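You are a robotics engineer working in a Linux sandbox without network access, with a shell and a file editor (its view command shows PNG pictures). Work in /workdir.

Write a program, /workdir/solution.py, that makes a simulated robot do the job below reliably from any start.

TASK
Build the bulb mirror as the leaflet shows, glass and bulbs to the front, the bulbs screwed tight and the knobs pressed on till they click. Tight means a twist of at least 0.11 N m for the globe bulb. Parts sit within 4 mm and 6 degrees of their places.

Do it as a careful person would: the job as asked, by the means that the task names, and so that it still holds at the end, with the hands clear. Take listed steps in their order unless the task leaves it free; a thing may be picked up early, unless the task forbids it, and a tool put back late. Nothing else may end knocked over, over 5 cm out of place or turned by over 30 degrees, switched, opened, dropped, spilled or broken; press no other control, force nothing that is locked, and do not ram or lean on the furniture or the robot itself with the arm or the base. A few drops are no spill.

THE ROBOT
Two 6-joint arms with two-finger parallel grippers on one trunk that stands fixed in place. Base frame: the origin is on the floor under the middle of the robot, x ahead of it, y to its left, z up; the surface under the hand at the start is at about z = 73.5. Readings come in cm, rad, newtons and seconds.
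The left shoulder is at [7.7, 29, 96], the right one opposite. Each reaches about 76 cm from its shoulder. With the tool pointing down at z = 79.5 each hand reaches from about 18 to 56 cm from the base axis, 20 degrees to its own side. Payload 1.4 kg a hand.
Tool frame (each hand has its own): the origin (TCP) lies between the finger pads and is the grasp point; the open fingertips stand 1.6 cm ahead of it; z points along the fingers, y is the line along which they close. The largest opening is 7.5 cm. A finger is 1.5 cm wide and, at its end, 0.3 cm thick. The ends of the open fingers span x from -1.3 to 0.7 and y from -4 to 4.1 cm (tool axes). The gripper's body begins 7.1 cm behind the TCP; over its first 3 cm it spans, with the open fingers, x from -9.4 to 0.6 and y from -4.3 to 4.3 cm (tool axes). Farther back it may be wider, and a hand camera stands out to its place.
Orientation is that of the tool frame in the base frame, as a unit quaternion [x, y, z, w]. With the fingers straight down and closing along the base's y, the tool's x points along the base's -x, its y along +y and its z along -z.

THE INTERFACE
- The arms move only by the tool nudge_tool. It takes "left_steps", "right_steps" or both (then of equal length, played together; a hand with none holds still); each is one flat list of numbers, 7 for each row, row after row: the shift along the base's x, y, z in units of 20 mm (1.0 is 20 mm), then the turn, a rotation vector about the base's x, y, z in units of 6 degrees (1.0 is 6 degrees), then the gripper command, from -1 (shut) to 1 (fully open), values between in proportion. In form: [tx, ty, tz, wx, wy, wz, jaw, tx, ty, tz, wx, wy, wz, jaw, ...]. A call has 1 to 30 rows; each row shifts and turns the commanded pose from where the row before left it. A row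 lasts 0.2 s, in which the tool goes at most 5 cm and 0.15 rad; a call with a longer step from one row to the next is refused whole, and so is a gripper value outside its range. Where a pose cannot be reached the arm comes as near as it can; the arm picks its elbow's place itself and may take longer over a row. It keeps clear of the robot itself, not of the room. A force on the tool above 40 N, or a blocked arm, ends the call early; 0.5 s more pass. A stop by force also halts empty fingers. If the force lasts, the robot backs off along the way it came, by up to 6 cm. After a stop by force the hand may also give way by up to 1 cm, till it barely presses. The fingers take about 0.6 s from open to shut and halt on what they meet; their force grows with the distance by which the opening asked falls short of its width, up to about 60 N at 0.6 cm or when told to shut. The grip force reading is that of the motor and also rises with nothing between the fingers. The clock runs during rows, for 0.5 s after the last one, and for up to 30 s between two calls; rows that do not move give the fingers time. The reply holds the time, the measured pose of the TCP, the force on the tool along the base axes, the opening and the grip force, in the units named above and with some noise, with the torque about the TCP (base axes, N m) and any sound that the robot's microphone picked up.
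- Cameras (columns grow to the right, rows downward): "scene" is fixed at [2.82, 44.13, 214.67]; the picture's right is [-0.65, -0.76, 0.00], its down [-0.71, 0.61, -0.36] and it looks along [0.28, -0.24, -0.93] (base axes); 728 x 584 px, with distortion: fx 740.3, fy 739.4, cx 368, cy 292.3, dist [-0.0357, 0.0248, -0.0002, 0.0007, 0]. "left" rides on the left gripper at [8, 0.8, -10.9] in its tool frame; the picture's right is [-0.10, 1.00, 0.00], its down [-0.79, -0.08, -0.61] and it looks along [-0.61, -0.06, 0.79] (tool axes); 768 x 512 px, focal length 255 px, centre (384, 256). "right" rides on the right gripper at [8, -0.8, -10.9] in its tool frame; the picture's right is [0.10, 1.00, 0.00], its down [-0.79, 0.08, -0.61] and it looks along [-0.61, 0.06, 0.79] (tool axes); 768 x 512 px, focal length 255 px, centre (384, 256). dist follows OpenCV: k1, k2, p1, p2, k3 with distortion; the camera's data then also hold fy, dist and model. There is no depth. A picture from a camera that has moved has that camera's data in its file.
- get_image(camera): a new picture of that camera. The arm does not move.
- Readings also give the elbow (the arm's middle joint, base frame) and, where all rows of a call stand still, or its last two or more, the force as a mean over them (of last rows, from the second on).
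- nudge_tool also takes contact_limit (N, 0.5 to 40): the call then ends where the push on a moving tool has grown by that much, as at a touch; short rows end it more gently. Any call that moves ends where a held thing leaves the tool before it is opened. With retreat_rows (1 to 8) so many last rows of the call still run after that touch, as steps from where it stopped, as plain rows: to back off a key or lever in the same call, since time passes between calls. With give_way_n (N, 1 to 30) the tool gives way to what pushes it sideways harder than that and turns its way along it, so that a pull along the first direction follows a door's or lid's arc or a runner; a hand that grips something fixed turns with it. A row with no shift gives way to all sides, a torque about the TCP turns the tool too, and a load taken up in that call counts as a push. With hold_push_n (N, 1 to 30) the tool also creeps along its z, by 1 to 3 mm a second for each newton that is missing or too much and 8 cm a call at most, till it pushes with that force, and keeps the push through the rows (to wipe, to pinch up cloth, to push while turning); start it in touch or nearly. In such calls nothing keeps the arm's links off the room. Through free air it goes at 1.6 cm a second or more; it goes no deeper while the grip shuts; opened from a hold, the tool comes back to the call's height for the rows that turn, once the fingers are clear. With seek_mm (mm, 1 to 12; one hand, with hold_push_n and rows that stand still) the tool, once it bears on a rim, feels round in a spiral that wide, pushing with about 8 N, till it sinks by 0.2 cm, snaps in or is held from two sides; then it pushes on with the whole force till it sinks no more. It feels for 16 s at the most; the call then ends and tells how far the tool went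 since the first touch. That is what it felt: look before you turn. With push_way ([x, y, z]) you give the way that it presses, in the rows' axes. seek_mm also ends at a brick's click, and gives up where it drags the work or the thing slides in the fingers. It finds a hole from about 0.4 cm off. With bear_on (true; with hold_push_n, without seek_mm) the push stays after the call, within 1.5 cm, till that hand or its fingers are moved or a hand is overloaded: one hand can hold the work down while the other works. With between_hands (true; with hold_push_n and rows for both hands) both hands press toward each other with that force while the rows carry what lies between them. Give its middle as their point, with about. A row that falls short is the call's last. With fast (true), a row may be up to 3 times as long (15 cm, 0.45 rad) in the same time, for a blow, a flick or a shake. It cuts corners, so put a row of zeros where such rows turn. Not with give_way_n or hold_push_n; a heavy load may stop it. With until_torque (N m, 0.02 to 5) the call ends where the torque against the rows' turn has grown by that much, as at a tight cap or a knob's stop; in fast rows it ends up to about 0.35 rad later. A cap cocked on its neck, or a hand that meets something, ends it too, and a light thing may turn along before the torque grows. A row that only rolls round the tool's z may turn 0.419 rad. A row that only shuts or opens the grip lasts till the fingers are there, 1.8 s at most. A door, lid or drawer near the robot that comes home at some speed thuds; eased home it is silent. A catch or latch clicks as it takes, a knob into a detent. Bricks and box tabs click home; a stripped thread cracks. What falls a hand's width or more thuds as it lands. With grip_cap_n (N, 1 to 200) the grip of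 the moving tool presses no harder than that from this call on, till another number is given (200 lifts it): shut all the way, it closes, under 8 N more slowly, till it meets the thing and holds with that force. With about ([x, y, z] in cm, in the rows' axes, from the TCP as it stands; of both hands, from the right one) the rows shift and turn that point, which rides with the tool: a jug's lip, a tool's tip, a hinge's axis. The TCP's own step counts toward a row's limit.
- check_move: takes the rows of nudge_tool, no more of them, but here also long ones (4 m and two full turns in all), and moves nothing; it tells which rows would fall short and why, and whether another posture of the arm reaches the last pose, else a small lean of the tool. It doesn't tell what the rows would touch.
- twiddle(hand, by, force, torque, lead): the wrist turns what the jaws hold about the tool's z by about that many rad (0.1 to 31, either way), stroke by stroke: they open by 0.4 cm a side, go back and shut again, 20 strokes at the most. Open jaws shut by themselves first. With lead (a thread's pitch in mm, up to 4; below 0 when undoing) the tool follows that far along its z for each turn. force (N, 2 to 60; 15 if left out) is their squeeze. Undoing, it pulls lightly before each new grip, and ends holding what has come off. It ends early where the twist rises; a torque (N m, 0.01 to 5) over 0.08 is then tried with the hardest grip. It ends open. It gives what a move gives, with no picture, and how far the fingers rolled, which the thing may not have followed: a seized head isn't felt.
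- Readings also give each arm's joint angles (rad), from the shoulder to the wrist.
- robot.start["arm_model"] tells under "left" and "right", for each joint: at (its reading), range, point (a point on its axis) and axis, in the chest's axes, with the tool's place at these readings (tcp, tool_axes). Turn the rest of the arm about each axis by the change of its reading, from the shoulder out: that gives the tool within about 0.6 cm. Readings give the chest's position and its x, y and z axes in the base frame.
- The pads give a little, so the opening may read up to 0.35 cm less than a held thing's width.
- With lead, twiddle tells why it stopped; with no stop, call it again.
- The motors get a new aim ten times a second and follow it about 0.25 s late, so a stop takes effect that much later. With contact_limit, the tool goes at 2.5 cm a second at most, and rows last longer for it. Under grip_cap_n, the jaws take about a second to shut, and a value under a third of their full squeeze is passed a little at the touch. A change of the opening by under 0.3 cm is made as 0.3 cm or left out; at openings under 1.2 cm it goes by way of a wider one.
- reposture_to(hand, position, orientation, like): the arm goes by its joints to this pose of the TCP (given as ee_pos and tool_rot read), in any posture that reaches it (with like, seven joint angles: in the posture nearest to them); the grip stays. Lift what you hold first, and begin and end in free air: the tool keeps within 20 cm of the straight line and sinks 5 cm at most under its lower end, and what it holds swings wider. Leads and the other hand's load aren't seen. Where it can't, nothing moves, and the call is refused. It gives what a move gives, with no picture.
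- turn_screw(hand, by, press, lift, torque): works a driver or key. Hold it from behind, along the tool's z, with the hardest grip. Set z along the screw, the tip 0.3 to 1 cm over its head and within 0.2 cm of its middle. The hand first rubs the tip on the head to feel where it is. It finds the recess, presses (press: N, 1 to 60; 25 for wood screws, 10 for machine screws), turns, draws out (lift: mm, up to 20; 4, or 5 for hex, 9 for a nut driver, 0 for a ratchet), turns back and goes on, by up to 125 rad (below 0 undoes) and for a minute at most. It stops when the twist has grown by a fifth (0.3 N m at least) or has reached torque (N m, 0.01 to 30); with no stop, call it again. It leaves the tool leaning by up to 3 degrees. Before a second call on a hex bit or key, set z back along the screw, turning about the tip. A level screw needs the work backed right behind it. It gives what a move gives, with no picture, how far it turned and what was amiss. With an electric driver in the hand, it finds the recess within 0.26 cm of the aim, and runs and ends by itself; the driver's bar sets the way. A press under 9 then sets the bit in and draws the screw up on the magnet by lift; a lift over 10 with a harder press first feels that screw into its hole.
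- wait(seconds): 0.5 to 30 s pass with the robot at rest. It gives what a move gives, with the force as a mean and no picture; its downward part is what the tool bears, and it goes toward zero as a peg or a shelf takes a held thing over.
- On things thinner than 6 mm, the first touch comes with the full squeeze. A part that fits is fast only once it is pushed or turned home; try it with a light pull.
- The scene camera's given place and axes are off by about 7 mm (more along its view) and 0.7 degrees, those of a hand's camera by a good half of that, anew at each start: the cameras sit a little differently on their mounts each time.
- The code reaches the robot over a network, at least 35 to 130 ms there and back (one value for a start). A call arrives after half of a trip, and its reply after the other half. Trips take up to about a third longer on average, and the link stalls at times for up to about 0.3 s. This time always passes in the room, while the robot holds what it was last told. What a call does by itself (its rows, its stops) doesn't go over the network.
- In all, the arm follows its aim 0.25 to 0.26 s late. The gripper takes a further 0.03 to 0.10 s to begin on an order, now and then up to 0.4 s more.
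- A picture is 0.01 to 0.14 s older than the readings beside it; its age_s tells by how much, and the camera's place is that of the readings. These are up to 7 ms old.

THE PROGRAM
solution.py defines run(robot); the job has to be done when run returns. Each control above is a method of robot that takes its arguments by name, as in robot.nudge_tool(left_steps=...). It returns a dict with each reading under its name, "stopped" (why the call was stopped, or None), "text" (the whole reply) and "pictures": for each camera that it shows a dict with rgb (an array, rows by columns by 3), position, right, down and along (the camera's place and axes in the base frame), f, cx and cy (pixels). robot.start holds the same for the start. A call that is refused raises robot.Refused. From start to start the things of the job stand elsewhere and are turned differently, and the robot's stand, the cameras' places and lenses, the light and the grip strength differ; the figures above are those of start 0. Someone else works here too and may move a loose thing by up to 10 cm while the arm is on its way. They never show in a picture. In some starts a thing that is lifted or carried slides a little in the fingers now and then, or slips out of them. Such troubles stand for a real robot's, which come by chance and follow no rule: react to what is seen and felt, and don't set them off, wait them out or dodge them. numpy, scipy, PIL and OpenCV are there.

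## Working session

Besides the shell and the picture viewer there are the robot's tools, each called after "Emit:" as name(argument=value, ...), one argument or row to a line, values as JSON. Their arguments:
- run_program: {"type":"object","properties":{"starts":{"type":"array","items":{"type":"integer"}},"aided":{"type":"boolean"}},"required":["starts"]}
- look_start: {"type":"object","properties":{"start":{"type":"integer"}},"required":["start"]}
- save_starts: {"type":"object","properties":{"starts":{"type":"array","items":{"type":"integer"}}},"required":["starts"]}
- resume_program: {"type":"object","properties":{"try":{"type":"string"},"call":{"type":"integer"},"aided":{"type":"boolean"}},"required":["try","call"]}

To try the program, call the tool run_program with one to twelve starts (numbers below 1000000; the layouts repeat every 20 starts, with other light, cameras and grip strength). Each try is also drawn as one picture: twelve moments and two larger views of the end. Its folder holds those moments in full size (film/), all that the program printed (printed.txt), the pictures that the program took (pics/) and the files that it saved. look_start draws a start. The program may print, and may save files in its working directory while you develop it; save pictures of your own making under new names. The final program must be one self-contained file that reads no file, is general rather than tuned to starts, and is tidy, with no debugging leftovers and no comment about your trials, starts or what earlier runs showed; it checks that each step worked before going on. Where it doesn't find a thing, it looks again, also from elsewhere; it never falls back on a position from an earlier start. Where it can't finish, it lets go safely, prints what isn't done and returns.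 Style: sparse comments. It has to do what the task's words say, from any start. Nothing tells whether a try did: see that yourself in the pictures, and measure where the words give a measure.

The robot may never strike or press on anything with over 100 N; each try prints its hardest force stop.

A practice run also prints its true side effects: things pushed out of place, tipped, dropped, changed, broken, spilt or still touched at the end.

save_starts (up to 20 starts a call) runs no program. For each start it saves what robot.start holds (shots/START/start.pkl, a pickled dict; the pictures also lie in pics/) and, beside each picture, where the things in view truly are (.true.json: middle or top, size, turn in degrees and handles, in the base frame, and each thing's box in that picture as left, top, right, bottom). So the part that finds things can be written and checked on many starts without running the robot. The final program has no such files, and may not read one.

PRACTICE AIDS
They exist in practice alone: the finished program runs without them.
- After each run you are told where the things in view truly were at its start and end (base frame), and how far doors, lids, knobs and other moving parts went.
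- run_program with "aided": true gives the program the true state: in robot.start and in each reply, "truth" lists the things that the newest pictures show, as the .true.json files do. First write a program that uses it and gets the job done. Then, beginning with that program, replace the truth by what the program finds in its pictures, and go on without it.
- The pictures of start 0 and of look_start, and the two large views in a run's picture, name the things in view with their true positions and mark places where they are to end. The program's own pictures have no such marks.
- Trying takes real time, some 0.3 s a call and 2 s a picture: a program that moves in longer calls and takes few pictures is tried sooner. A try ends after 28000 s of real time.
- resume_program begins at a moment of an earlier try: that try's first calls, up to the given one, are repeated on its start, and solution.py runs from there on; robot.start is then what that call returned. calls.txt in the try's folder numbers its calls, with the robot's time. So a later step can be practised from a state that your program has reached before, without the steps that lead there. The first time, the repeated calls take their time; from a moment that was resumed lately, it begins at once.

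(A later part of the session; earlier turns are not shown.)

```bash
cd /workdir; cat src/i_hands.py
```

```text
# ---------------------------------------------------------------- looking, picking and moving things

class Lost(Failed):
    """A thing is not where it was believed to be."""

    def __init__(self, thing, dropped=False):
        super().__init__(f'the {thing.kind} ' + ('has slipped from the fingers' if dropped else 'is not where it was'))
        self.thing, self.dropped = thing, dropped


GRIP = {'post': 55, 'rail': 55, 'pane': 55, 'bulb': 20, 'knob': 55, 'finial': 25}


def centred(local, thing):
    """A part's pose in the hand once the pads have squared it up."""
    axes = local[:3, :3]
    k = abs(axes[1]).argmax()
    if thing.kind not in SMALL:
        twist = np.cross(axes[:, k] * np.sign(axes[1, k]), Y)
    else:
        twist = np.zeros(3) if thing.kind == 'bulb' else np.cross(axes[:, 2], unit(axes[:, 2] * (1, 0, 1)))
    local = exp6(np.r_[0, 0, 0, twist]) @ local
    return move(-Y * apply(local, centre_of(thing))[1]) @ local


def around(T, radius, heights):
    angle, z = grid(np.arange(8) * np.pi / 4, heights)
    return apply(T, np.c_[radius * np.cos(angle), radius * np.sin(angle), z])


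class Hands(Planner):
    """Skills of the two hands."""

    def note(self, *words):
        pass

    def send(self, arm, path, **options):
        through = super().send(arm, path, **options)
        for hand in self.belief.arms:
            thing = self.held(hand)
            if thing and hand.gap < max(HANDLING[thing.kind].widths.min() - 0.7, 0.08):
                self.belief.put(thing, None, thing.pose(), spread(3, 30))
                raise Lost(thing, dropped=True)
        return through

    def sighted(self, view, thing, shifts=()):
        """Whether a thing shows in a picture, if need be after allowing for shifts (what, how much, about where)."""
        found = view.matches.get(thing)
        for shift in shifts:
            if found is None or found.good:
                break
            before = self.belief.P.copy()
            self.belief.loosen(*shift)
            found = self.belief.match(view, thing)
            if found and found.good and found.score > 0.5:
                self.belief.update(*found.measurement)
                view.matches.update(self.belief.observe(view))
            else:
                self.belief.P = before
            found = view.matches.get(thing)
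        return bool(found and found.good)

    def spot(self, arm, thing):
        """Looks at a thing that lies on the table or is held."""
        if isinstance(thing.parent, Arm):
            shifts = [(thing, spread((k, 0.02, k), (1, 8 * k, 1)), EYE) for k in (0.25, 0.7)]
        else:
            shifts = [(t, spread((k, k, 0.03), (0.2, 0.2, 4 * k))) for k in (0.4, 1.2) for t in (thing.parent, thing) if t]
            if thing.kind == 'bulb' and thing.parent:
                shifts = [(thing, spread(0.02, (12, 12, 0)), thing.local @ PIVOT)] + shifts[::2]
        return self.sighted(self.look(arm), thing, shifts)

    def sweep_boxes(self, arm, sweep):
        load = self.held(arm)
        return np.vstack([arm.boxes(q, 1) for q in sweep] + [load.boxes(arm.pose(q) @ load.local) for q in sweep if load])

    def watch(self, arm, points, sweep=(), near=(13, 24), rate=None):
        """Brings the arm's camera to bear on points, clear of the other arm's coming poses (joint readings)."""
        boxes = np.vstack([self.obstacles(arm)] + ([self.sweep_boxes(self.other(arm), sweep)] if len(sweep) else []))
        q, seen, eye = vantages(self, arm, points, boxes, self.obstacles(arm, sight=True), near)
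        if not len(q) or seen.max() == 0:
            return False
        sight = eye - points.mean(0)
        score = 3 * seen / seen.max() - norm(sight) / 12 - abs(q - arm.q).max(1) / 4 + (rate(unit(sight)) if rate else 0)
        for k in np.argsort(-score)[:3]:
            try:
                self.go(arm, q[k])
                return True
            except Blocked:
                continue
        return False

    def park(self, arm):
        self.go(arm, tool((27, 42 * arm.side, 104), 20 * arm.side, 15))

    def make_way(self, arm, sweep):
        """Takes an idle arm out of the space that the other one is about to use."""
        if self.clearance(arm, arm.q, self.sweep_boxes(self.other(arm), sweep))[0] < 2.5 and not self.held(arm):
            self.park(arm)

    def travel(self, arm, T):
        """Moves a hand through free space, with the idle one out of its way."""
        if not joint_room(arm.solve(T)) > 1.5:
            raise Blocked(f'a place lies out of the {arm.name} arm\'s reach')
        self.make_way(self.other(arm), subdivide(arm.q, arm.solve(T), 15 * DEG)[1:])
        try:
            self.go(arm, T)
        except Blocked:
            if self.held(self.other(arm)):
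                raise
            self.park(self.other(arm))
            self.go(arm, T)

    def close_in(self, arm, thing, grasp, opening):
        """Brings the open fingers round a thing, looking on the way."""
        self.grip(arm, opening)
        self.travel(arm, thing.pose() @ grasp @ move(0, 0, -4))
        for back in (4, 2.4):
            expected = thing.pose() @ grasp
            if not self.spot(arm, thing) and back == 4:
                raise Lost(thing)
            if norm(difference(thing.pose() @ grasp, expected)[:3]) > 0.6:
                self.step(arm, thing.pose() @ grasp @ move(0, 0, -back))
            self.step(arm, thing.pose() @ grasp @ move(0, 0, -2.4 * (back == 4)))
        if norm(difference(thing.pose() @ grasp, arm.pose())[:3]) > 0.15:
            self.step(arm, thing.pose() @ grasp)

    def clasp(self, arm, thing, width):
        """Shuts the fingers on a part."""
        if not max(width - 0.5, 0.08) < self.grip(arm, 0, grip_cap_n=GRIP[thing.kind]) < width + 0.35:
            self.let_go(arm, max(width, arm.gap))
            raise Lost(thing)
        local = centred(inv(arm.pose()) @ thing.pose(), thing)
        self.belief.put(thing, arm, local, spread((0.12, 0.04, 0.12), (0.6, 2, 0.6)), EYE)

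    def seize(self, arm, thing, index):
        how = HANDLING[thing.kind]
        self.close_in(arm, thing, how.grasps[index], how.widths[index] + SPARE[thing.kind])
        self.note('grasp', arm, thing, thing.pose() @ how.grasps[index])
        self.clasp(arm, thing, how.widths[index])

    def pick(self, arm, thing, index):
        self.belief.respin(thing, HANDLING[thing.kind].twins[rate_picks(self, arm, thing)[:, index].argmax()])
        self.seize(arm, thing, index)
        thing.origin = thing.pose()
        arm.anchor()
        self.line(arm, move(Z * LIFT) @ arm.pose(), 0.8)
        self.spot(arm, thing)

    def let_go(self, arm, width, back=3.5):
        self.grip(arm, width + 0.9)
        arm.anchor()
        self.line(arm, arm.pose() @ move(0, 0, -back), 1.0)

    def hand_over(self, arm, thing, merit):
        """The other hand fetches a part and passes it to this one; gives this hand's grasp."""
        how, giver = HANDLING[thing.kind], self.other(arm)
        i, j, meeting = self.plan_handover(thing, arm, merit, rate_picks(self, giver, thing).max(0) - how.costs)
        self.pick(giver, thing, i)
        self.travel(giver, meeting @ inv(thing.local))
        self.spot(giver, thing)
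        self.seize(arm, thing, j)
        self.let_go(giver, how.widths[i], 4)
        self.spot(arm, thing)
        return j

    def put_down(self, arm, thing, pose):
        """Lowers a part until it stands, and lets go."""
        self.travel(arm, move(Z * 2.5) @ pose @ inv(thing.local))
        self.spot(arm, thing)
        self.step(arm, move(Z * 0.9) @ pose @ inv(thing.local))
        self.press(arm, thing, lambda: pose, 2.5)
        self.relax(arm)
        self.belief.put(thing, None, move(*thing.pose()[:2, 3], pose[2, 3]) @ frame(pose[:3, :3], np.zeros(3)),
                        spread((0.4, 0.4, 0.05), (0.3, 0.3, 2)))
        self.let_go(arm, arm.gap + 0.2)

    def relay(self, arm, thing, merit=None, avoid=()):
        carries = rate_picks(self, arm, thing).max(0) - HANDLING[thing.kind].costs
        index, pose = self.plan_relay(thing, arm, carries, merit, avoid)
        self.pick(arm, thing, index)
        self.put_down(arm, thing, pose)

    def fetch(self, arm, thing, merit):
        """Gets a part into a grasp of merit; gives that grasp's index."""
        for _ in range(3):
            ease = rate_picks(self, arm, thing).max(0)
            score = merit + np.where(ease > 0, ease / 2, -20)
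            if score.max() > (max(merit.max() - 0.5, -2) if thing.kind in SMALL else -2):
                break
            if thing.kind not in SMALL:
                return self.hand_over(arm, thing, merit)
            try:
                self.relay(arm, thing, merit)
            except NoPlan:
                break
        if score.max() < -2:
            raise NoPlan(f'the {thing.kind} cannot be gripped as it has to be')
        self.pick(arm, thing, score.argmax())
        return score.argmax()

    def look_over(self, arm, thing, near=(16, 28)):
        """Takes a good look at a thing from somewhere else."""
        probes = thing.shape.probes
        points = apply(thing.pose(), probes[:: len(probes) // 20 + 1, :3])
        self.watch(arm, np.vstack([points + Z * (0.3 + probes[0, 3]), around(move(points.mean(0)), 2.5, [1.5])]),
                   near=near, rate=lambda u: u[:, 2] + 0.3 * self.belief.rng.normal(size=len(u)))
        return self.spot(arm, thing)

    def haul(self, arm, hold, way):
        """Slides what the hand grips along the table, making up for the arm's give; gives where it ends."""
        arm.brace()
        rest = arm.force[2]
        for poses in np.array_split(way, len(way) // 5 + 1) + [way[-1:]] * 4:
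            here = level(arm.pose() @ inv(hold))
            left = difference(way[-1], here)
            if norm(left[:2]) < 0.35 and abs(left[5]) < 1.5 * DEG or norm(arm.force) > 24:
                break
            lift = move(Z * np.clip((arm.force[2] - rest + 1) / 25, -0.15, 0.3))
            arm.anchor()
            moved = self.trace(arm, lift @ poses @ inv(here) @ arm.pose(), 1.2)
            self.note('haul', left, arm.force, arm.torque, arm.gap)
            if not moved:
                break
        self.relax(arm)
        return level(arm.pose() @ inv(hold))

    def drag(self, thing, way):
        """Slides the base or a tray along the table, as far along the way as one grip allows."""
        arm, handle, width, count = self.choose_handle(thing, way)
        self.note('drag', arm.name, count, len(way))
        self.make_way(self.other(arm), arm.solve(way[:count:4] @ handle))
        self.close_in(arm, thing, handle, width + 1.3)
        if not max(width - 0.5, 0.05) < self.grip(arm, 0, grip_cap_n=55) < width + 0.4:
            self.let_go(arm, width + 0.3)
            raise Lost(thing)
        hold = inv(thing.pose()) @ arm.pose()
        self.belief.put(thing, None, self.haul(arm, hold, way[1:count]), spread((0, 0, 0.05), 0.2))
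        self.belief.loosen(thing, spread((0.5, 0.5, 0), (0, 0, 4)), move(arm.pose()[:3, 3]))
        self.let_go(arm, width + 0.3, 4)
        if not self.spot(arm, thing) and not self.look_over(arm, thing, (22, 32)):
            raise Lost(thing)

    def miss(self, thing, goal):
        """How far a held part's leading points lie beside their way home, and how far above home."""
        keys = HANDLING[thing.kind].keys
        offsets = apply(inv(goal) @ thing.pose(), keys) - keys
        return norm(offsets[:, :2]).max(), offsets[:, 2].mean()

    def carry_to(self, arm, thing, T, **options):
        tip = apply(thing.local, HANDLING[thing.kind].keys.mean(0))
        return self.step(arm, T @ inv(thing.local), tip, 0.25 if thing.kind in ('pane', 'rail') else 0.6, **options)

    def press(self, arm, thing, goal, light, hard=None, floor=-1.2):
        """Feeds a part home until it resists with light newtons, or with hard ones once it is nearly there."""
        stroke, axis = HANDLING[thing.kind].stroke, goal()[:3, 2]
        rest, push, stiffness, self.sounds = arm.force @ axis, 0, 15, []
        arm.brace()
        for _ in range(40):
            height = self.miss(thing, goal())[1]
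            limit = hard if hard and height < stroke - 0.35 else light
            if push > limit or height < floor:
                break
            stride = 0.35 if height > stroke - 0.9 else np.clip(height - 0.5, 0.3, 2.5)
            stride = min(stride, height - floor + 0.1)
            if push > 4:
                stride = np.clip(min(limit + 2 - push, 7) / stiffness, 0.12, 0.4)
            moved = self.carry_to(arm, thing, goal() @ move(0, 0, height - stride))
            stiffness = max(15, 0.7 * stiffness, (arm.force @ axis - rest - push) / stride)
            push = arm.force @ axis - rest
            self.note('press', arm, thing, goal(), push)
            if self.heard('snap', 'click') or not moved:
                break
```

```bash
cd /workdir; cat src/e_rig.py src/d_arm.py
```

```text
# ---------------------------------------------------------------- moving

def fixed_box(low, high, T=EYE):
    low, high = np.array(low, float), np.array(high, float)
    return np.r_[T[:3, :3].ravel(), apply(T, (low + high) / 2), (high - low) / 2, 0]


TABLE_BOX = fixed_box((-20, -150, 0), (150, 150, TABLE))
TRUNK = np.array([fixed_box((-12, -44, 60), (16.3, 44, 87.6)), fixed_box((-12, -6, 60), (0, 6, 200))])


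def distance_to(points, radii, boxes, cap=4.0):
    """Least gap between spheres (poses x spheres) and boxes, for each pose."""
    R, centre, half, rounding = boxes[:, :9].reshape(-1, 3, 3), boxes[:, 9:12], boxes[:, 12:15], boxes[:, 15]
    extent = (abs(R) @ half[..., None])[..., 0] + rounding[:, None] + cap
    low, high = points.min(0) - radii[:, None], points.max(0) + radii[:, None]
    s, b = np.nonzero(((low[:, None] < centre + extent) & (high[:, None] > centre - extent)).all(2))
    outside = abs((points[:, s] - centre[b]).swapaxes(0, 1) @ R[b]) - half[b][:, None]
    gaps = norm(np.maximum(outside, 0)) + np.minimum(outside.max(2), 0) - (rounding[b] + radii[s])[:, None]
    return gaps.min(0, initial=cap)


def shifted(T, boxes):
    return np.c_[(T[:3, :3] @ boxes[:, :9].reshape(-1, 3, 3)).reshape(-1, 9), apply(T, boxes[:, 9:12]), boxes[:, 12:]]


def placed(T, spheres):
    """Centres of spheres in each of the poses T."""
    return spheres[:, :3] @ T[..., :3, :3].swapaxes(-1, -2) + T[..., None, :3, 3]


def room_for(T, spheres, boxes):
    """Least gap between a rigid set of spheres and boxes, for each of the poses T."""
    flat = T.reshape(-1, 4, 4)
    parts = [distance_to(placed(part, spheres), spheres[:, 3], boxes)
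             for part in np.array_split(flat, len(flat) // 100 + 1)]
    return np.concatenate(parts).reshape(T.shape[:-2])


def between(T0, T1, step=0.5):
    """Poses on the straight way from T0 to T1, without T0."""
    d = difference(T1, T0)
    count = int(max(norm(d[:3]) / step, norm(d[3:]) / (4 * step * DEG))) + 1
    u = np.arange(1, count + 1)[:, None] / count
    return frame(Rotation.from_rotvec(d[3:] * u).as_matrix() @ T0[:3, :3], T0[:3, 3] + d[:3] * u)


def subdivide(a, b, step=2 * DEG):
    return np.linspace(a, b, int(abs(b - a).max() / step) + 2)


class Rig:
    """The robot's controls, on top of what is known of the arms and the things."""

    def __init__(self, robot):
        self.robot, self.belief, self.sounds, self.view = robot, Belief(), [], None
        self.left, self.right = Arm(self.belief, 'left'), Arm(self.belief, 'right')
        self.room, self.hazards = np.array([TABLE_BOX]), []
        self.fingers = self.belief.add('fingers', SHAPES['knob'])
        self.take(robot.start)
        for arm in self.belief.arms:
            arm.anchor()

    def other(self, arm):
        return self.left if arm is self.right else self.right

    def take(self, reply):
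        self.reply = reply
        self.sounds += [line for line in reply.get('text', '').split('\n') if line.startswith('heard')]
        for arm in self.belief.arms:
            joints = np.delete(reply[arm.name + '_joint angles'], 2)
            arm.read(forward(arm.side, joints)[:3, :3], reply[arm.name + '_ee_pos'])
            arm.gap, arm.force = reply[arm.name + '_finger_gap'], np.array(reply[arm.name + '_force'])
            arm.torque = np.array(reply[arm.name + '_torque'])

    def heard(self, *sounds):
        return any(sound in line for sound in sounds for line in self.sounds)

    def picture(self, arm):
        shot = self.robot.get_image(camera=arm.name)['pictures'][arm.name]
        R = Rotation.from_matrix(np.array([shot['right'], shot['down'], shot['along']]).T).as_matrix()
        T = frame(R, shot['position']) @ inv(nominal_mount(arm.side))
        arm.read(T[:3, :3], T[:3, 3])
        return View(arm, shot['rgb'])

    def look(self, arm, things=None):
        self.view = view = self.picture(arm)
        view.matches = self.belief.observe(view, things)
        return view

    def look_at_fingers(self, view):
        """Finds how the camera sits on its hand."""
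        self.fingers.shape = finger_shape(view.arm.side, view.arm.gap)
        self.belief.put(self.fingers, view.arm, EYE, np.zeros(6))
        found = self.belief.observe(view, [self.fingers]).get(self.fingers)
        self.fingers.known, self.fingers.parent = False, None
        view.mask = hand_mask(view.arm.mount, view.arm.gap)
        return bool(found and found.good)

    def held(self, arm):
        return next((t for t in self.belief.things if t.known and t.parent is arm), None)

    def obstacles(self, arm, ignore=(), other_arm=True, sight=False):
        ignore = [*ignore, arm and self.held(arm)]
        boxes = [t.boxes() for t in self.belief.things if t.known and t not in ignore]
        if other_arm:
            boxes.append(self.other(arm).boxes(berth=not sight))
        return np.vstack([self.room] + boxes + ([] if sight else self.hazards))

    def clearance(self, arm, q, boxes, gap=None, load=None):
        """Free space round the arm and its load (thing, pose in the hand) at joint readings q."""
        q = np.reshape(q, (-1, 6))
        free = np.full(len(q), -9.0)
        valid = np.flatnonzero(joint_room(q) > 1.5)
        for part in np.array_split(valid, len(valid) // 60 + 1) if len(valid) else []:
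            C = arm.frames(q[part])
            centres, radii, berth = arm.spheres(C, gap)
            radii = radii + berth
            if load:
                probes = load[0].shape.probes
                centres = np.concatenate([centres, placed(C[:, 6] @ load[1], probes)], 1)
                radii = np.r_[radii, probes[:, 3]]
            column = fixed_box((0, -5.5, -5), (0, 5.5, 7), arm.shoulder) + np.r_[np.zeros(12), 5.5, 0, 0, 0]
            own = norm(centres[:, 12:, None] - centres[:, None, :9]) - radii[12:, None] - radii[:9] + 3
            free[part] = np.min([distance_to(centres[:, 1:], radii[1:], np.vstack([boxes, TRUNK])),
                                 distance_to(centres[:, 10:], radii[10:], column[None]),
                                 own[:, 2:].min((1, 2))], 0)
        return free

    def route(self, arm, goal, berth=1.5):
        """Corners of a free way through joint space, or None."""
        thing, boxes, start = self.held(arm), self.obstacles(arm), arm.q
        load = thing and (thing, thing.local)
        ends = self.clearance(arm, [start, goal], boxes, load=load)

        def passable(q):
            need = np.min([np.full(len(q), berth), ends[0] + 0.1 * abs(q - start).max(1) / DEG,
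                           ends[1] + 0.1 * abs(q - goal).max(1) / DEG], 0)
            return self.clearance(arm, q, boxes, load=load) >= need - 0.15

        def free(a, b):
            return passable(subdivide(a, b)).all()

        if ends[1] < -1:
            return None
        if free(start, goal):
            return [start, goal]
        way = self.detour(arm, start, goal, free) or self.search(start, goal, passable)
        if way is None:
            return None
        for _ in range(2):
            corners = np.vstack([way[:1]] + [np.linspace(a, b, 4)[1:] for a, b in zip(way, way[1:])])
            way, i = [corners[0]], 0
            while i < len(corners) - 1:
                i = next(j for j in range(len(corners) - 1, i, -1) if j == i + 1 or free(corners[i], corners[j]))
                way.append(corners[i])
            way.reverse()
        return way

    def detour(self, arm, start, goal, free):
        options = []
        for q in (start, goal):
            T = arm.pose(q)
            moved = [move(Z * up) @ T @ move(0, 0, -back) for up, back in ((5, 0), (0, 5), (10, 2), (16, 2), (4, 10))]
            options.append([q] + [v for v in arm.solve(np.array(moved)) if joint_room(v) > 2 and free(q, v)])
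        for a, b in sorted(itertools.product(*options), key=lambda p: norm(p[0] - start) + norm(p[1] - goal))[1:]:
            if free(a, b):
                return [start, a, b, goal]
        return None

    def search(self, start, goal, passable):
        """Grows two random trees until they meet."""
        trees, rng = [([start], [0]), ([goal], [0])], self.belief.rng

        def extend(tree, target):
            nodes, parents = tree
            near = int(norm((np.array(nodes) - target) * (2, 2, 2, 1, 1, 0.7)).argmin())
            steps = subdivide(nodes[near], target)
            reach = np.argmin(np.r_[passable(steps[1:]), False])
            for k in sorted({*range(8, reach, 8), reach} - {0}):
                nodes.append(steps[k])
                parents.append(near)
                near = len(nodes) - 1
            return near, reach == len(steps) - 1

        def branch(tree, k):
            return [tree[0][k]] + (branch(tree, tree[1][k]) if k else [])

        for attempt in range(500):
            one, two = trees[::1 - 2 * (attempt % 2)]
            middle = start + (goal - start) * rng.random()
            target = middle + rng.normal(size=6) * rng.uniform(0.1, 0.8) + rng.random() * np.r_[0, -0.5, np.zeros(4)]
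            i, _ = extend(one, np.clip(target, LOW + 0.05, HIGH - 0.05))
            j, met = extend(two, one[0][i])
            if met:
                way = branch(one, i)[::-1] + branch(two, j)[1:]
                return way[::-1] if attempt % 2 else way
        return None

    def send(self, arm, path, **options):
        """Plays one row for each joint position; gives False where the robot stopped short."""
        rows = []
        arm.age(abs(np.diff([arm.goal, *path], axis=0)).max(1).sum())
        for q in path:
            arm.way = np.clip(arm.way + (q - arm.goal) / (0.1 * DEG), -1, 1)
            aim = q + arm.play * arm.way
            step = difference(forward(arm.side, aim), forward(arm.side, arm.aim))
            parts = int(max(norm(step[:3]) / 4.9, norm(step[3:]) / 0.148)) + 1
            rows += [[*step[:3] / 2 / parts, *step[3:] / (6 * DEG) / parts, arm.jaw]] * parts
            arm.goal, arm.aim = q, aim
        for part in np.array_split(rows, (len(rows) + 29) // 30):
            self.take(self.robot.nudge_tool(**{arm.name + '_steps': part.ravel().tolist()}, **options))
            if self.reply['stopped'] or 'out of reach' in self.reply['text']:
                arm.brace()
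                return False
        return True

    def follow(self, arm, way, speed=3.2, rest=1, **options):
        """Runs along close joint positions with at most speed cm in a row, easing in and out."""
        way = np.vstack([arm.goal, way])
        T = forward(arm.side, way)
        turns = norm((T[1:, :3, :3] - T[:-1, :3, :3]).reshape(-1, 9)) / np.sqrt(2)
        cost = np.max([norm(np.diff(T[:, :3, 3], axis=0)), turns * 28, abs(np.diff(way, axis=0)).max(1) * 25], 0)
        length = np.r_[0, np.cumsum(cost + 1e-9)]
        for count in itertools.count(1):
            k = np.arange(1, count + 1)
            steps = np.minimum(1, np.minimum(k * 0.4, (count + 1 - k) * 0.3 + 0.05))
            if steps.sum() * speed >= length[-1]:
                break
        marks = np.r_[np.cumsum(steps) / steps.sum(), np.ones(rest)] * length[-1]
        return self.send(arm, np.stack([np.interp(marks, length, q) for q in way.T], 1), **options)

    def go(self, arm, goal, speed=3.2):
        """Moves through free space to joint readings or to a tool pose."""
        goal = arm.solve(goal) if goal.ndim == 2 else goal
        for berth in (1.5, 1.5, 0.8, 0.4):
            arm.anchor()
            way = self.route(arm, goal, berth)
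            if way is not None:
                if self.follow(arm, np.vstack([subdivide(a, b)[1:] for a, b in zip(way, way[1:])]), speed):
                    return
        raise Blocked(f'the {arm.name} arm found no way')

    def trace(self, arm, poses, speed=1.0, **options):
        """Moves the tool through close poses, on from where it was last told to be."""
        way = arm.solve(np.concatenate([[arm.pose(arm.goal)], poses]))
        if not joint_room(way[1:]).min() > 0.3:
            raise Blocked(f'a move lies out of the {arm.name} arm\'s reach')
        return self.follow(arm, way[1:], speed, **options)

    def line(self, arm, T, speed=1.0, **options):
        return self.trace(arm, between(arm.pose(arm.goal), T), speed, **options)

    def step(self, arm, T, point=(0, 0, 0), slack=0.5, speed=0.7):
        """A short, exact move of a point of the hand; the sticky wrist isn't reversed for less than slack degrees."""
        arm.anchor()
        goal, aim = arm.solve(T), apply(T, point)
        if not joint_room(goal) > 0.3:
            raise Blocked(f'a move lies out of the {arm.name} arm\'s reach')
        lazy = (abs(goal - arm.q) < slack * DEG) & ((goal - arm.q) * arm.way < 0) & (np.arange(6) > 2)
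        goal = np.where(lazy, arm.q, goal)
        J = joint_twists(arm.side, arm.frames())[:, :3]
        goal[:3] += np.linalg.solve(J[:3] + np.cross(J[3:].T, aim).T, aim - apply(arm.pose(goal), point))
        return self.follow(arm, subdivide(arm.q, goal)[1:], speed)

    def relax(self, arm):
        """Takes back the push that has built up since the arm was braced."""
        arm.anchor()
        self.follow(arm, subdivide(arm.goal, arm.goal - 0.85 * arm.lead)[1:], 1.0)
        arm.brace()

    def grip(self, arm, gap, **options):
        arm.jaw = float(np.clip(gap / 3.75 - 1, -1, 1))
        self.send(arm, [arm.goal], **options)
        return arm.gap


# ---------------------------------------------------------------- arms

PLAY = np.array([[0.04, 0.18, 0.11, 0.6, 0.52, 0.5], [0, 0.006, 0.004, 0.02, 0, 0]]) * DEG
SLACK = np.array([0.06, 0.06, 0.08, 0.15, 0.15, 0.18]) * DEG
SAG = np.array([0, 0.012, 0.035, 0.02, 0, 0]) * DEG


class Arm:
    """Readings and the estimated true geometry of one arm."""

    def __init__(self, belief, name):
        self.name, self.side, self.belief = name, 1 if name == 'left' else -1, belief
        self.errors = np.array([np.zeros(6), np.zeros(6), SAG, np.zeros(6)])
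        self.root, self.mount = EYE, nominal_mount(self.side)
        self.shoulder = move(6, 30 * self.side, 90)
        self.q = self.goal = self.aim = self.play = self.force = self.torque = self.cached = None
        self.way, self.lead, self.gap, self.jaw = np.zeros(6), np.zeros(6), 7.5, 1.0
        self.sigma = np.r_[np.array([1, 1.5, 2, 3, 2.2, 2.2]) * DEG, SLACK, SAG * 0.8, np.full(6, 0.08 * DEG),
                           spread((0.9, 0.6, 0.5), 0.45), spread(0.27, 0.25)]
        belief.enrol(self, self.sigma)
        belief.arms.append(self)

    def read(self, R, position):
        self.q, self.cached = inverse(self.side, frame(R, position)), None

    def anchor(self):
        """Takes the arm to be resting where it was told to, so that the next rows cancel its lag."""
        self.play = PLAY[0] + PLAY[1] * levers(chain(self.side, self.q))
        if self.goal is not None:
            self.lead = self.lead + self.goal - self.q
        self.goal, self.aim = self.q, self.q + self.play * self.way

    def brace(self):
        """From here on, what the arm falls short by is taken to be a push on something."""
        self.anchor()
        self.lead = np.zeros(6)

    def error(self, q):
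        offset, slack, sag, backlash = self.errors
        return offset + slack + sag * levers(chain(self.side, q)) + backlash * self.way

    def frames(self, q=None):
        if q is not None:
            return self.root @ chain(self.side, q + self.error(q))
        if self.cached is None:
            self.cached = self.frames(self.q)
        return self.cached

    def pose(self, q=None):
        return self.frames(q)[..., 6, :, :]

    def camera(self):
        return self.pose() @ self.mount

    def solve(self, T):
        """Readings at which the tool truly is at T."""
        true = inverse(self.side, inv(self.root) @ T)
        return true - self.error(true - self.errors[0])

    def jacobian(self, size):
        J = joint_twists(self.side, self.frames())
        H = np.zeros((6, size))
        H[:, self.slot][:, :30] = np.hstack([J, J, J * levers(chain(self.side, self.q)), J * self.way,
                                            adjoint(self.root @ self.shoulder)])
        return H

    def camera_jacobian(self, size):
        H = self.jacobian(size)
        H[:, self.slot][:, 30:] = adjoint(self.camera())
        return H

    def correct(self, d):
        self.errors = self.errors + d[:24].reshape(4, 6)
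        self.root = self.root @ self.shoulder @ exp6(d[24:30]) @ inv(self.shoulder)
        self.mount, self.cached = self.mount @ exp6(d[30:]), None

    def age(self, travel):
        """What the model doesn't explain changes as the arm travels."""
        keep, P = np.exp(-(travel + 0.3 * DEG) / (25 * DEG)), self.belief.P
        slack = slice(self.slot.start + 6, self.slot.start + 12)
        self.errors[1] *= keep
        P[slack] *= keep
        P[:, slack] *= keep
        P[slack, slack] += np.diag((1 - keep ** 2) * SLACK ** 2)
        self.cached = None

    def spheres(self, C, gap=None):
        table = arm_spheres(self.gap if gap is None else gap)
        T = C[..., table[:, 0].astype(int), :, :]
        return (T[..., :3, :3] @ table[:, 1:4, None])[..., 0] + T[..., :3, 3], table[:, 4], table[:, 5]

    def boxes(self, q=None, berth=0):
        """The arm as an obstacle; the robot itself wants a wide berth between the arms' links."""
        centres, radii, _ = self.spheres(self.frames(q))
        radii = radii + berth * np.array([0, 3.4, 3.4, 2.2, 1.5, 0, 0.5])[arm_spheres(0)[:, 0].astype(int)] * (radii > 1.5)
        return np.c_[np.tile(np.eye(3).ravel(), (len(radii), 1)), centres, 0 * centres, radii]
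```

```bash
cd /workdir; cat src/h_plan.py src/g_grasp.py
```

```text
# ---------------------------------------------------------------- planning

FOOTPRINT = np.c_[np.stack(grid(np.linspace(-13.5, 13.5, 15), np.linspace(-5, 5, 6), [1.6]), 1), np.full(90, 1.3)]


def best_sequence(values, trips, tolls):
    """The column for each row that gives the most value less the cost of the trips, beginning at column 0."""
    total, choices = values[-1], []
    for row, toll in zip(values[-2::-1], tolls[::-1]):
        onward = total - toll * trips
        total = row + onward.max(1)
        choices.append(onward.argmax(1))
    plan = [(total - trips[0]).argmax()]
    for choice in choices[::-1]:
        plan.append(choice[plan[-1]])
    return plan


class Planner(Finder):
    """Chooses hands, grasps and where the mirror stands."""

    def __init__(self, robot):
        super().__init__(robot)
        self.seats, self.front_edge, self.middle, self.homes = mirror_seats(), None, None, {}

    def group(self, thing):
        return [t for t in self.belief.things if t.known and thing in (t, t.parent)]

    def mirror(self):
        return self.group(self.base)

    def free_arms(self):
        return [arm for arm in self.belief.arms if not self.held(arm)]

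    def seat_pose(self, seat):
        """Where a seat truly is, given how the parts that carry it stand."""
        hosts = [host.thing.pose() @ inv(host.local) for host in seat.hosts] or [self.base.pose()]
        if len(hosts) == 1:
            return hosts[0] @ seat.local
        keys = apply(seat.local, seat.how.keys + Z * seat.how.stroke)
        a, b = apply(hosts[1], keys[0]), apply(hosts[0], keys[1])
        return move((a + b) / 2) @ rz(heading(b - a)) @ move(-keys.mean(0)) @ seat.local

    def rate_seat(self, arm, seat, stand=None, grasp=None):
        """Ease of each twin and grasp at a seat, with the earlier seats filled."""
        stand = self.base.pose() if stand is None else stand
        before = self.seats[:self.seats.index(seat)]
        gone = self.loose(*{s.kind for s in before if not s.done} - {seat.kind}) + [seat.thing]
        mirror = np.vstack([self.base.boxes(EYE)] + [s.boxes() for s in before])
        boxes = np.vstack([self.obstacles(arm, gone + self.mirror(), other_arm=False), shifted(stand, mirror)])
        poses, wanted = (seat.poses, seat.free) if grasp is None else (seat.approach(grasp[None]), True)
        return comfort(self, arm, stand @ poses, boxes, seat.how.width + 0.8, wanted=wanted)

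    def offset(self, tray):
        return norm(difference(tray.pose(), self.homes[tray])[:2]) if tray in self.homes else 0

    def pulls(self, thing):
        """The distances by which the tray of a large part can be drawn toward the robot."""
        tray = thing.parent
        if tray is None or thing.kind in SMALL:
            return [0]
        most = min(10.5 - self.offset(tray), tray.pose()[0, 3] - 38)
        return np.linspace(0, most, int(most / 3.6) + 2) if most > 1.5 else [0]

    def supply_costs(self, thing, ignore=(), pull=None):
        """For each arm, what it costs to get a part into each grasp."""
        if pull is None:
            each = [self.supply_costs(thing, ignore, pull) for pull in self.pulls(thing)]
            return {arm: np.min([costs[arm] for costs in each], 0) for arm in self.belief.arms}
        how, carrier, costs = HANDLING[thing.kind], thing.parent or thing, {}
        home = carrier.local
        carrier.local = home @ move(0, -pull, 0)
        ease = {arm: rate_picks(self, arm, thing, ignore=ignore).max(0) for arm in self.belief.arms}
        carrier.local = home
        direct = {arm: np.where(ease[arm] > 0, np.maximum(1.4 - ease[arm], 0) / 2, 20) for arm in ease}
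        for arm in self.belief.arms:
            if thing.kind in SMALL or thing.kind == 'rail':
                regrasp = 1.0 + direct[arm].min() if thing.kind != 'rail' else 20
            else:
                regrasp = np.where(how.pairings(), (2.3 + 0.2 * how.costs + direct[self.other(arm)])[:, None], 20).min(0)
            costs[arm] = np.minimum(direct[arm], regrasp) + (0.4 + pull / 40) * (pull > 0)
        return costs

    def supplies(self, seats):
        """The supply costs for each of the coming seats, with the easiest parts used first."""
        costs, gone = [], []
        for kind, group in itertools.groupby(seats, lambda seat: seat.kind):
            parts, count = self.loose(kind), len(list(group))
            each = sorted((self.supply_costs(thing, gone) for thing in parts),
                          key=lambda cost: sum(c.mean() for c in cost.values()))
            costs += (each + [{arm: np.zeros(1) for arm in self.belief.arms}] * count)[:count]
            gone += parts
        return costs

    def stands(self, ignore):
        """Poses of the base on the free table between the trays."""
        x, y, yaw = grid(self.front_edge + np.arange(6, 34, 2), self.middle + np.arange(-10, 11, 2),
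                         np.arange(-60, 61, 10))
        T = move(x, y, TABLE) @ rz(yaw - 90)
        parts = [t.boxes() for t in self.loose('post', 'rail')] + [TRUNK]
        return T[self.fits(T, ignore, 0.8) & (room_for(T, FOOTPRINT, np.vstack(parts)) > 2.8)]

    def fits(self, T, ignore, berth):
        boxes = [self.obstacles(None, self.mirror() + ignore, other_arm=False)[1:], TRUNK]
        boxes += [tray.boxes(home) for tray, home in self.homes.items()]
        return room_for(T, FOOTPRINT, np.vstack(boxes)) > berth

    def presentable(self, T):
        """Whether the mirror may be left there: facing the robot, and all on the table."""
        return (abs(heading(T[:, :3, 1])) < 36) & (placed(T, FOOTPRINT)[..., 0].min(-1) > self.front_edge - 0.5)

    def reach_merits(self, seat, supply, T):
        """How well a seat is served at each stand, going by the arms' reach alone."""
        best = np.full(len(T), -9.0)
        for arm in self.belief.arms:
            free = seat.free & (supply[arm] < 5)
            poses = (inv(arm.root) @ T)[:, None, None] @ seat.poses[free]
            cramped = ((poses @ inv(FLANGE))[..., :3, 3] < (23, 99, 92)).all(-1)
            room = joint_room(inverse(arm.side, poses) - arm.errors[0]) - 2 - 99 * cramped
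            ease = np.full((len(T),) + free.shape, -9.0)
            ease[:, free] = ease_of(room.min(-1))
            best = np.maximum(best, (seat.merit(ease.swapaxes(0, 1))[0] - supply[arm]).max(1))
        return best

    def choose_stand(self, seats):
        """Plans where the base stands for each coming seat; gives the way to the first stand and the seats it serves."""
        small, here = self.loose(*SMALL), self.base.pose()
        T = np.concatenate([[here], self.stands(small)])
        supplies, merits = self.supplies(seats), np.ones((len(seats), len(T)))
        for row, seat, supply in zip(merits, seats, supplies):
            if seat.kind not in ('knob', 'finial'):
                allowed = np.flatnonzero(self.presentable(T) | (seat.kind != 'bulb'))
                row[:] = -9
                for part in np.array_split(allowed, len(allowed) // 100 + 1):
                    row[part] = self.reach_merits(seat, supply, T[part])
        apart = cdist(T[:, :2, 3], T[:, :2, 3]) / 30 + cdist(T[:, :2, 0], T[:, :2, 0]) / 3
        trips = (1.4 + apart + 0.7 * ~self.fits(T, [], 0.8)) * (1 - np.eye(len(T)))
        checked = merits < -2
        for attempt in range(60):
            values = np.where(merits > -2, merits + (0.1 + attempt / 100) * checked, -30)
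            plan = best_sequence(values, trips, [1 + 2 * (a.kind == b.kind) for a, b in zip(seats, seats[1:])])
            count = np.argmax(np.r_[np.diff(plan) != 0, True]) + 1
            fresh = [(i, k) for i, k in enumerate(plan[:count if attempt > 15 else None]) if not checked[i, k]]
            for i, k in fresh:
                merit = max((seats[i].merit(self.rate_seat(arm, seats[i], T[k]))[0] - supplies[i][arm]).max()
                            for arm in self.belief.arms)
                checked[i, k], merits[i, k] = True, min(merit + 1.5, 1) if seats[i].kind in ('knob', 'finial') else merit
            if not fresh and merits[0, plan[0]] > -2:
                way = self.drag_way(T[plan[0]], small) if plan[0] else T[:1]
                if way is not None:
                    return way, seats[:count]
                trips[0, plan[0]] = 99
        raise NoPlan(f'there is no place for the mirror from which a {seats[0].kind} can be fitted')

    def drag_way(self, goal, ignore):
        """Close poses along which the base can slide to a goal, or None."""
        start, rng = level(self.base.pose()), self.belief.rng
        yaw = wrap(heading(goal[:3, 0]) - heading(start[:3, 0]))
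        best = None
        for attempt in range(60):
            centres = [start[:3, 3], goal[:3, 3]]
            shares = [0, 1]
            if attempt:
                via = np.r_[max(goal[0, 3] + rng.normal(0, 4), self.front_edge + 6), self.middle + rng.normal(0, 2), TABLE]
                centres[1:1], shares[1:1] = [via, via], [rng.random() * 0.3, 1 - rng.random() * 0.3]
            knots = np.c_[centres, np.array(shares) * yaw / 4]
            knots = np.vstack([knots[:1]] + [subdivide(a, b, 0.7)[1:] for a, b in zip(knots, knots[1:])])
            way = move(knots[:, :3]) @ rz(heading(start[:3, 0]) + knots[:, 3] * 4)
            if self.fits(way[2:], ignore, 0.1).all():
                cost = len(way) + 30 * (not self.fits(way[2:], [], 0.1).all()) \
                    + 20 * (not self.fits(way[4:], ignore, 0.7).all() if len(way) > 4 else 0)
                if best is None or cost < best[0]:
                    best = cost, way
                if cost == len(way) and not attempt:
                    break

    def choose_handle(self, thing, way):
        """Arm, tool pose on the base or tray, width and the number of poses of the way that this grip can serve."""
        handles, widths, costs = base_handles(self.seats[1].done) if thing is self.base else rim_handles()
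        riders = np.vstack([t.boxes(EYE if t is thing else t.local) for t in self.group(thing)])
        if thing is not self.base:
            riders = np.delete(riders, 2, 0)
        elif not self.seats[1].done:
            riders = riders[1:]
        options = []
        for arm in self.free_arms():
            boxes = self.obstacles(arm, self.group(thing), other_arm=False)
            room = joint_room(arm.solve(way[:, None, None] @ stack(handles, handles @ move(0, 0, -4))))
            for k in np.flatnonzero(room[0].min(1) > 4):
                count = 0
                for i in sorted({*range(0, len(way), 3), len(way) - 1}):
                    T = way[i] @ handles[k] @ move(0, 0, [0, -4])
                    near = np.vstack([boxes, shifted(way[i], riders)])
                    if room[i, k].min() < 4 or self.clearance(arm, arm.solve(T), near, widths[k] + 1.2).min() < 0.1:
                        break
                    count = i + 1
                ease = min(room[:max(count, 1), k].min(), 12) / 10
                options.append((count / len(way) * 8 + ease - costs[k], arm, handles[k], widths[k], count))
        best = max(options, key=lambda option: option[0], default=None)
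        if best is None or best[-1] < min(4, len(way)):
            raise NoPlan(f'no hand can move the {thing.kind}')
        return best[1:]

    def tray_pull(self, thing, arm, merit):
        """How far a part's tray has to come forward for the part to be gripped well."""
        return max(self.pulls(thing), key=lambda pull: (merit - self.supply_costs(thing, pull=pull)[arm]).max())

    def choose_part(self, seat):
        """The part and the arm for a seat, with the merit of each grasp there; None where nothing serves."""
        merits = {arm: seat.merit(self.rate_seat(arm, seat))[0] for arm in self.belief.arms}
        options = []
        for thing in self.loose(seat.kind):
            for arm, costs in self.supply_costs(thing).items():
                options.append(((merits[arm] - costs).max(), thing, arm, merits[arm]))
        best = max(options, key=lambda option: option[0], default=[-9])
        return best[1:] if best[0] > -2 else None

    def plan_handover(self, thing, arm, merit, gives):
        """The giver's grasp, this hand's grasp and the pose in which a part changes hands."""
        how, giver, rng = HANDLING[thing.kind], self.other(arm), self.belief.rng
        boxes = np.vstack([self.obstacles(arm, [thing], other_arm=False), TRUNK])
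        pairs = np.argwhere(how.pairings() & (gives > -6)[:, None] & (merit > -2))
        count = 2500
        for i, j in pairs[np.argsort(-gives[pairs[:, 0]] - merit[pairs[:, 1]])][:80]:
            tilt = 14 if thing.kind == 'pane' else 60
            T = move(rng.uniform((27, -20, 86), (52, 25, 104), (count, 3))) @ rz(rng.uniform(0, 360, count)) \
                @ rx(rng.normal(0, tilt, count)) @ ry(rng.normal(0, tilt, count)) @ move(-centre_of(thing))
            q = [hand.solve(T[:, None] @ G @ move(0, 0, [0, -4])) for hand, G in zip((giver, arm), how.grasps[[i, j]])]
            room = np.minimum(joint_room(q[0]).min(1), joint_room(q[1]).min(1))
            order = np.argsort(-np.minimum(room, 14) - 40 * T[:, 2, 2] * (thing.kind == 'pane'))
            for k in order[room[order] > 6][:60]:
                if room_for(T[k], thing.shape.probes, boxes) > 2.5 \
                        and self.clearance(giver, q[0][k], boxes[:-2]).min() > 1.5 \
                        and self.clearance(arm, q[1][k], boxes[:-2]).min() > 1.5 \
                        and self.clearance(arm, q[1][k], giver.boxes(q[0][k, 0], 1), how.width + 2).min() > 0.4:
                    return i, j, T[k]
        raise NoPlan(f'the {thing.kind} cannot be passed from hand to hand')

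    def plan_relay(self, thing, arm, carries, merit=None, avoid=()):
        """A grasp with which to move a small part, and a free spot from which a grasp of merit can take it."""
        how, rng, count = HANDLING[thing.kind], self.belief.rng, 600
        boxes = np.vstack([self.obstacles(arm, [thing], other_arm=False), TRUNK, *avoid])
        spots = np.c_[self.front_edge + rng.uniform(3, 34, count), self.middle + arm.side * rng.uniform(-12, 46, count),
                      np.full(count, TABLE)]
        spots[:, 2] = self.floor_at(spots)
        free = room_for(move(spots), np.array([[0, 0, 1.5, 1.2]]), boxes[boxes[:, 11] + boxes[:, 14] > TABLE + 1])
        spots = spots[free > 2]
        options = []
        for spot in spots[np.argsort(norm(spots - thing.pose()[:3, 3]))][::max(1, len(spots) // 24)]:
            there = rate_picks(self, arm, thing, move(spot))
            carry = carries + there.max(0)
            score = carry.max() + (0 if merit is None else (there.max(0) + merit).max())
            options.append((score - 0.025 * len(options), carry.argmax(), move(spot) @ how.twins[there[:, carry.argmax()].argmax()]))
        best = max(options, key=lambda option: option[0], default=[-9])
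        if best[0] < -2:
            raise NoPlan(f'there is no free spot for the {thing.kind}')
        return best[1:]


# ---------------------------------------------------------------- grasps and seats

class Handling:
    """How one kind of part is held, and how it slides down its z to get home."""

    def __init__(self, kind, grasps, costs, widths, firm, twins, stroke, keys):
        body = hand_spheres(0)
        clear = room_for(grasps, body[body[:, 3] > 1.5], Thing(kind).boxes()) > 0.2
        self.grasps, self.costs, self.twins, self.stroke = grasps[clear], costs[clear], twins, stroke
        self.widths, self.firm = (np.broadcast_to(values, len(grasps))[clear] for values in (widths, firm))
        self.keys, self.width, self.pairs = np.array(keys, float), np.max(widths), None

    def pairings(self):
        """Which grasps (rows) leave room for a second hand to come into which others (columns)."""
        if self.pairs is None:
            first, second = hand_spheres(self.width), hand_spheres(self.width + 2)
            count = len(self.grasps)
            centres, reach = placed(self.grasps, first).reshape(-1, 3), np.tile(first[:, 3], count)[:, None] + second[:, 3]
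            self.pairs = np.zeros((count, count), bool)
            for j in np.flatnonzero(self.firm):
                gaps = [cdist(centres, spot) - reach for spot in placed(self.grasps[j] @ move(0, 0, [0, -3]), second)]
                self.pairs[:, j] = np.min(gaps, 0).reshape(count, -1).min(1) > 0
        return self.pairs


def fingertip_depth(tilt):
    return 1.6 * np.cos(tilt * DEG) + 1.0 * abs(np.sin(tilt * DEG))


def handlings():
    spins, table = rz(np.arange(0, 360, 15)), {}
    z, side, tilt, flip = grid((8.5, 10.6, 13), (0, -90, 90), np.arange(-40, 51, 10), (0, 180))
    z, side, tilt, flip = (v[(side == 0) | (z == 10.6)] for v in (z, side, tilt, flip))
    table['post'] = Handling('post', move(0, 0, z) @ rz(90 + side) @ move(-0.5, 0, 0) @ ry(90 + tilt) @ rz(flip),
                             0.12 * abs(z - 10) + abs(tilt - 20) / 100, np.where(side, 3.0, 3.6), True, EYE[None],
                             POCKET_DEPTH, [(-1.8, 0, 0), (1.8, 0, 0)])
    x, tilt, flip = grid((0, -2, 2), np.arange(-40, 41, 10), (0, 180))
    table['rail'] = Handling('rail', move(x, -fingertip_depth(tilt) - 0.05, 0) @ rz(tilt) @ rx(-90) @ rz(flip),
                             0.15 * abs(x) + abs(tilt) / 60, 3.6, True, ry([0, 180]), STUD_TOP - POST_TOP,
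                             [(-POCKET_X, 0, -1.8), (POCKET_X, 0, -1.8)])
    x, depth, tilt, flip = grid(np.arange(-7.5, 8, 2.5), (0.4, 2.0, 3.6), np.arange(-40, 41, 10), (0, 180))
    table['pane'] = Handling('pane', move(x, 0, PANE_HEIGHT - depth) @ ry(180 + tilt) @ rz(flip),
                             0.1 * abs(x) + abs(tilt) / 150 + depth / 20, 0.4, True, EYE[None], PANE_HEIGHT + 0.1,
                             [(-PANE_WIDTH / 2, 0, 0), (PANE_WIDTH / 2, 0, 0)])
    tilt = np.arange(-30, 31, 10)
    table['bulb'] = Handling('bulb', ry(180 + tilt), abs(tilt) / 25, 4.0, True, spins, THREAD, [(0, 0, -BULB_TIP)])
    high, tilt = grid((0, 1), np.arange(-60, 61, 10))
    tips = move(0, 0, 0.4 + 0.85 * high + fingertip_depth(tilt)) @ ry(180 + tilt)
    table['knob'] = Handling('knob', tips, abs(tilt) / 60 + high, 2.4, high == 0, spins, SHAFT_TOP - BASE_TOP, [(0, 0, 0)])
    table['finial'] = Handling('finial', tips, abs(tilt) / 100 + high, 2.1, True, spins, 1.3, [(0, 0, 0)])
    return table


def hand_spheres(gap):
    rows = arm_spheres(gap)
    rows = rows[rows[:, 0] == 6]
    return np.c_[rows[:, 1:4], rows[:, 4] + rows[:, 5]]


def stack(*poses):
    return np.stack(np.broadcast_arrays(*poses), -3)


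def longest_run(ok):
    """Along the first axis, the length of the longest cyclic run of True and the index where it ends."""
    runs, run = [], np.zeros(ok.shape[1:], int)
    for row in np.concatenate([ok, ok]):
        run = (run + 1) * row
        runs.append(np.minimum(run, len(ok)))
    return np.max(runs, 0), np.argmax(runs, 0) % len(ok)


THREAD, PITCH, TURNS = 1.3, 0.282, 2
HANDLING = handlings()
SPARE = {'post': 2.0, 'rail': 2.0, 'pane': 2.2, 'bulb': 1.6, 'knob': 1.0, 'finial': 1.0}
LIFT = 4


class Seat:
    """A place in the mirror, in the frame of its base; hosts are the seats of the parts that carry it."""

    def __init__(self, kind, local, hosts=()):
        self.kind, self.local, self.hosts, self.how = kind, local, hosts, HANDLING[kind]
        self.thing, self.done, self.poses, self.free = None, False, None, None

    def boxes(self):
        return Thing(self.kind).boxes(self.local)

    def approach(self, grasps):
        """Tool poses at, before and behind the seat, for each twin and grasp."""
        T = self.local @ self.how.twins[:, None] @ grasps
        heights = np.linspace(0, self.how.stroke + 1.8, 2 + int(self.how.stroke / 3))[1:]
        return stack(T, T @ move(0, 0, -3), *[move(self.local[:3, 2] * h) @ T for h in heights])

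    def prepare(self, boxes):
        """Finds which twins and grasps keep the hand clear of the mirror."""
        self.poses = self.approach(self.how.grasps)
        self.free = (room_for(self.poses, hand_spheres(self.how.width + 0.8), boxes).min(-1) > 0.1) & self.how.firm

    def merit(self, ease):
        """Merit of each grasp and its best twin, from the ease of each twin (first axis) and grasp."""
        if self.kind != 'bulb':
            return ease.max(0) - self.how.costs, ease.argmax(0)
        length, end = longest_run(ease > 0)
        return np.where(length > 4, 0.6 + np.minimum(length, 10) / 8, -9) - self.how.costs, end


def mirror_seats():
    """The leaflet's steps in their order."""
    foot = BASE_TOP - POCKET_DEPTH
    posts = [Seat('post', move(x, POCKET_Y, foot)) for x in (POCKET_X, -POCKET_X)]
    rail = Seat('rail', move(0, POCKET_Y, foot + POST_TOP + 1.8), posts)
    seats = posts + [Seat('pane', move(0, POCKET_Y + GROOVE_Y, BASE_TOP), posts), rail]
    seats += [Seat('finial', post.local @ move(0, 0, POST_TOP + 3.6), [post]) for post in posts]
    seats += [Seat('knob', move(x, SHAFT_Y, BASE_TOP)) for x in (-SHAFT_X, SHAFT_X)]
    sockets = [(post, T) for T in SOCKETS['post'] for post in posts[::-1]] + [(rail, T) for T in SOCKETS['rail']]
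    seats += [Seat('bulb', host.local @ T @ move(0, 0, BULB_TIP - THREAD), [host]) for host, T in sockets]
    boxes = [Thing('base').boxes(), fixed_box((-50, -50, -9), (50, 50, 0))]
    for seat in seats:
        seat.prepare(np.vstack(boxes))
        boxes.append(seat.boxes())
    return seats


def base_handles(with_posts):
    """Tool poses and widths for dragging the base: by a pocket's wall, or by a post once both are in."""
    if with_posts:
        x, z, way, shy, tilt, flip = grid((-POCKET_X, POCKET_X), (4.7, 11.4), (0, 1), (0, 0.5), np.arange(0, 61, 10), (0, 180))
        yaw = np.where(way, 90 + 90 * np.sign(x), 90)
        back = np.where(way, 0.7, 1.5) * np.cos(tilt * DEG) + shy
        T = move(x, POCKET_Y, z) @ rz(yaw) @ move(-back, 0, 0) @ ry(90 + tilt) @ rz(flip)
        return T, np.where(way, 3.0, 3.6), tilt / 100 + 0.3 * (1 - way) + shy
    x, way, tilt, flip = grid((-1, 1), (0, 1), (-20, -10, 0, 10, 20), (0, 180))
    T = move(np.where(way, 13.4 * x, POCKET_X * x), np.where(way, POCKET_Y, 4.85), BASE_TOP + 0.45) @ rz(90 * way)
    return T @ ry(180 + tilt) @ rz(flip) @ move(0.45, 0, 0), np.where(way, 2.2, 2.3), abs(tilt) / 40


def rim_handles():
    x, tilt, flip = grid((0, -1.5, 1.5, -3, 3, -5, 5, -7.5, 7.5), (-20, 0, 20), (0, 180))
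    T = move(x, -15.8, TRAY_FLOOR + 0.35 + fingertip_depth(tilt)) @ ry(180 + tilt) @ rz(flip) @ move(0.3, 0, 0)
    return T, np.full(len(T), 0.5), abs(x) / 5 + abs(tilt) / 40


def ease_of(room, free=0.6):
    return np.where((room > 3) & (free > 0.1), np.minimum(free, 0.6) + np.minimum(room, 12) / 10, -9)


def comfort(rig, arm, poses, boxes, gap, load=None, wanted=True):
    """How well the arm does at all of these poses (last axis); below 0 where it can't."""
    q = arm.solve(poses)
    room = np.where(wanted, joint_room(q).min(-1), -9)
    free = np.full(room.shape, -9.0)
    free[room > 3] = rig.clearance(arm, q[room > 3], boxes, gap, load).reshape(-1, q.shape[-2]).min(1)
    return ease_of(room, free)


def rate_picks(rig, arm, thing, pose=None, ignore=()):
    """Ease of each twin and grasp of a part where it lies."""
    how, pose = HANDLING[thing.kind], thing.pose() if pose is None else pose
    T = pose @ how.twins[:, None] @ how.grasps
    poses = stack(T, T @ move(0, 0, -2), T @ move(0, 0, -4), move(Z * LIFT) @ T)
    boxes = rig.obstacles(arm, [thing, *ignore], other_arm=False)
    if thing.kind != 'pane':
        boxes = np.vstack([boxes, thing.boxes(pose)])
    return comfort(rig, arm, poses, boxes, how.width + SPARE[thing.kind])


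def vantages(rig, arm, points, boxes, blinds, near, count=4000):
    """Free joint readings from which the arm's camera sees the points, with the share seen and the eye."""
    rng, middle = rig.belief.rng, points.mean(0)
    q = rng.uniform(LOW, HIGH, (count, 6))
    T = rz(heading(middle - arm.shoulder[:3, 3]) + rng.normal(0, 15, count)) @ ry(rng.uniform(-10, 115, count)) \
        @ turn(2, q[:, 4] - np.pi / 2) @ turn(0, q[:, 5]) @ FLANGE @ arm.mount
    pixel = np.c_[rng.uniform(130, 640, count), rng.uniform(70, 260, count)]
    pixel[:, 1] = np.where(abs(pixel[:, 0] - CENTRE[0]) < 190, 35 + pixel[:, 1] / 2, pixel[:, 1])
    sight = unit(np.c_[(pixel - CENTRE) / FOCAL, np.ones(count)])
    T[:, :3, 3] = middle - (T[:, :3, :3] @ sight[..., None])[..., 0] * rng.uniform(*near, (count, 1))
    q = arm.solve(T @ inv(arm.mount))
    keep = np.flatnonzero((joint_room(q) > 5) & (T[:, 2, 3] > TABLE + 6))[:900]
    thing = rig.held(arm)
    keep = keep[rig.clearance(arm, q[keep], boxes, load=thing and (thing, thing.local)) > 1.4][:250]
    mask, seen = hand_mask(arm.mount, arm.gap), []
    for camera in T[keep]:
        uv, depth = project(camera, points)
        seen.append(((depth > 0) & (sample(mask, uv) == 0)
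                     & ~blocked(camera[:3, 3], points, blinds, np.full(len(blinds), -0.1))).mean())
    return q[keep], np.array(seen), T[keep, :3, 3]
```

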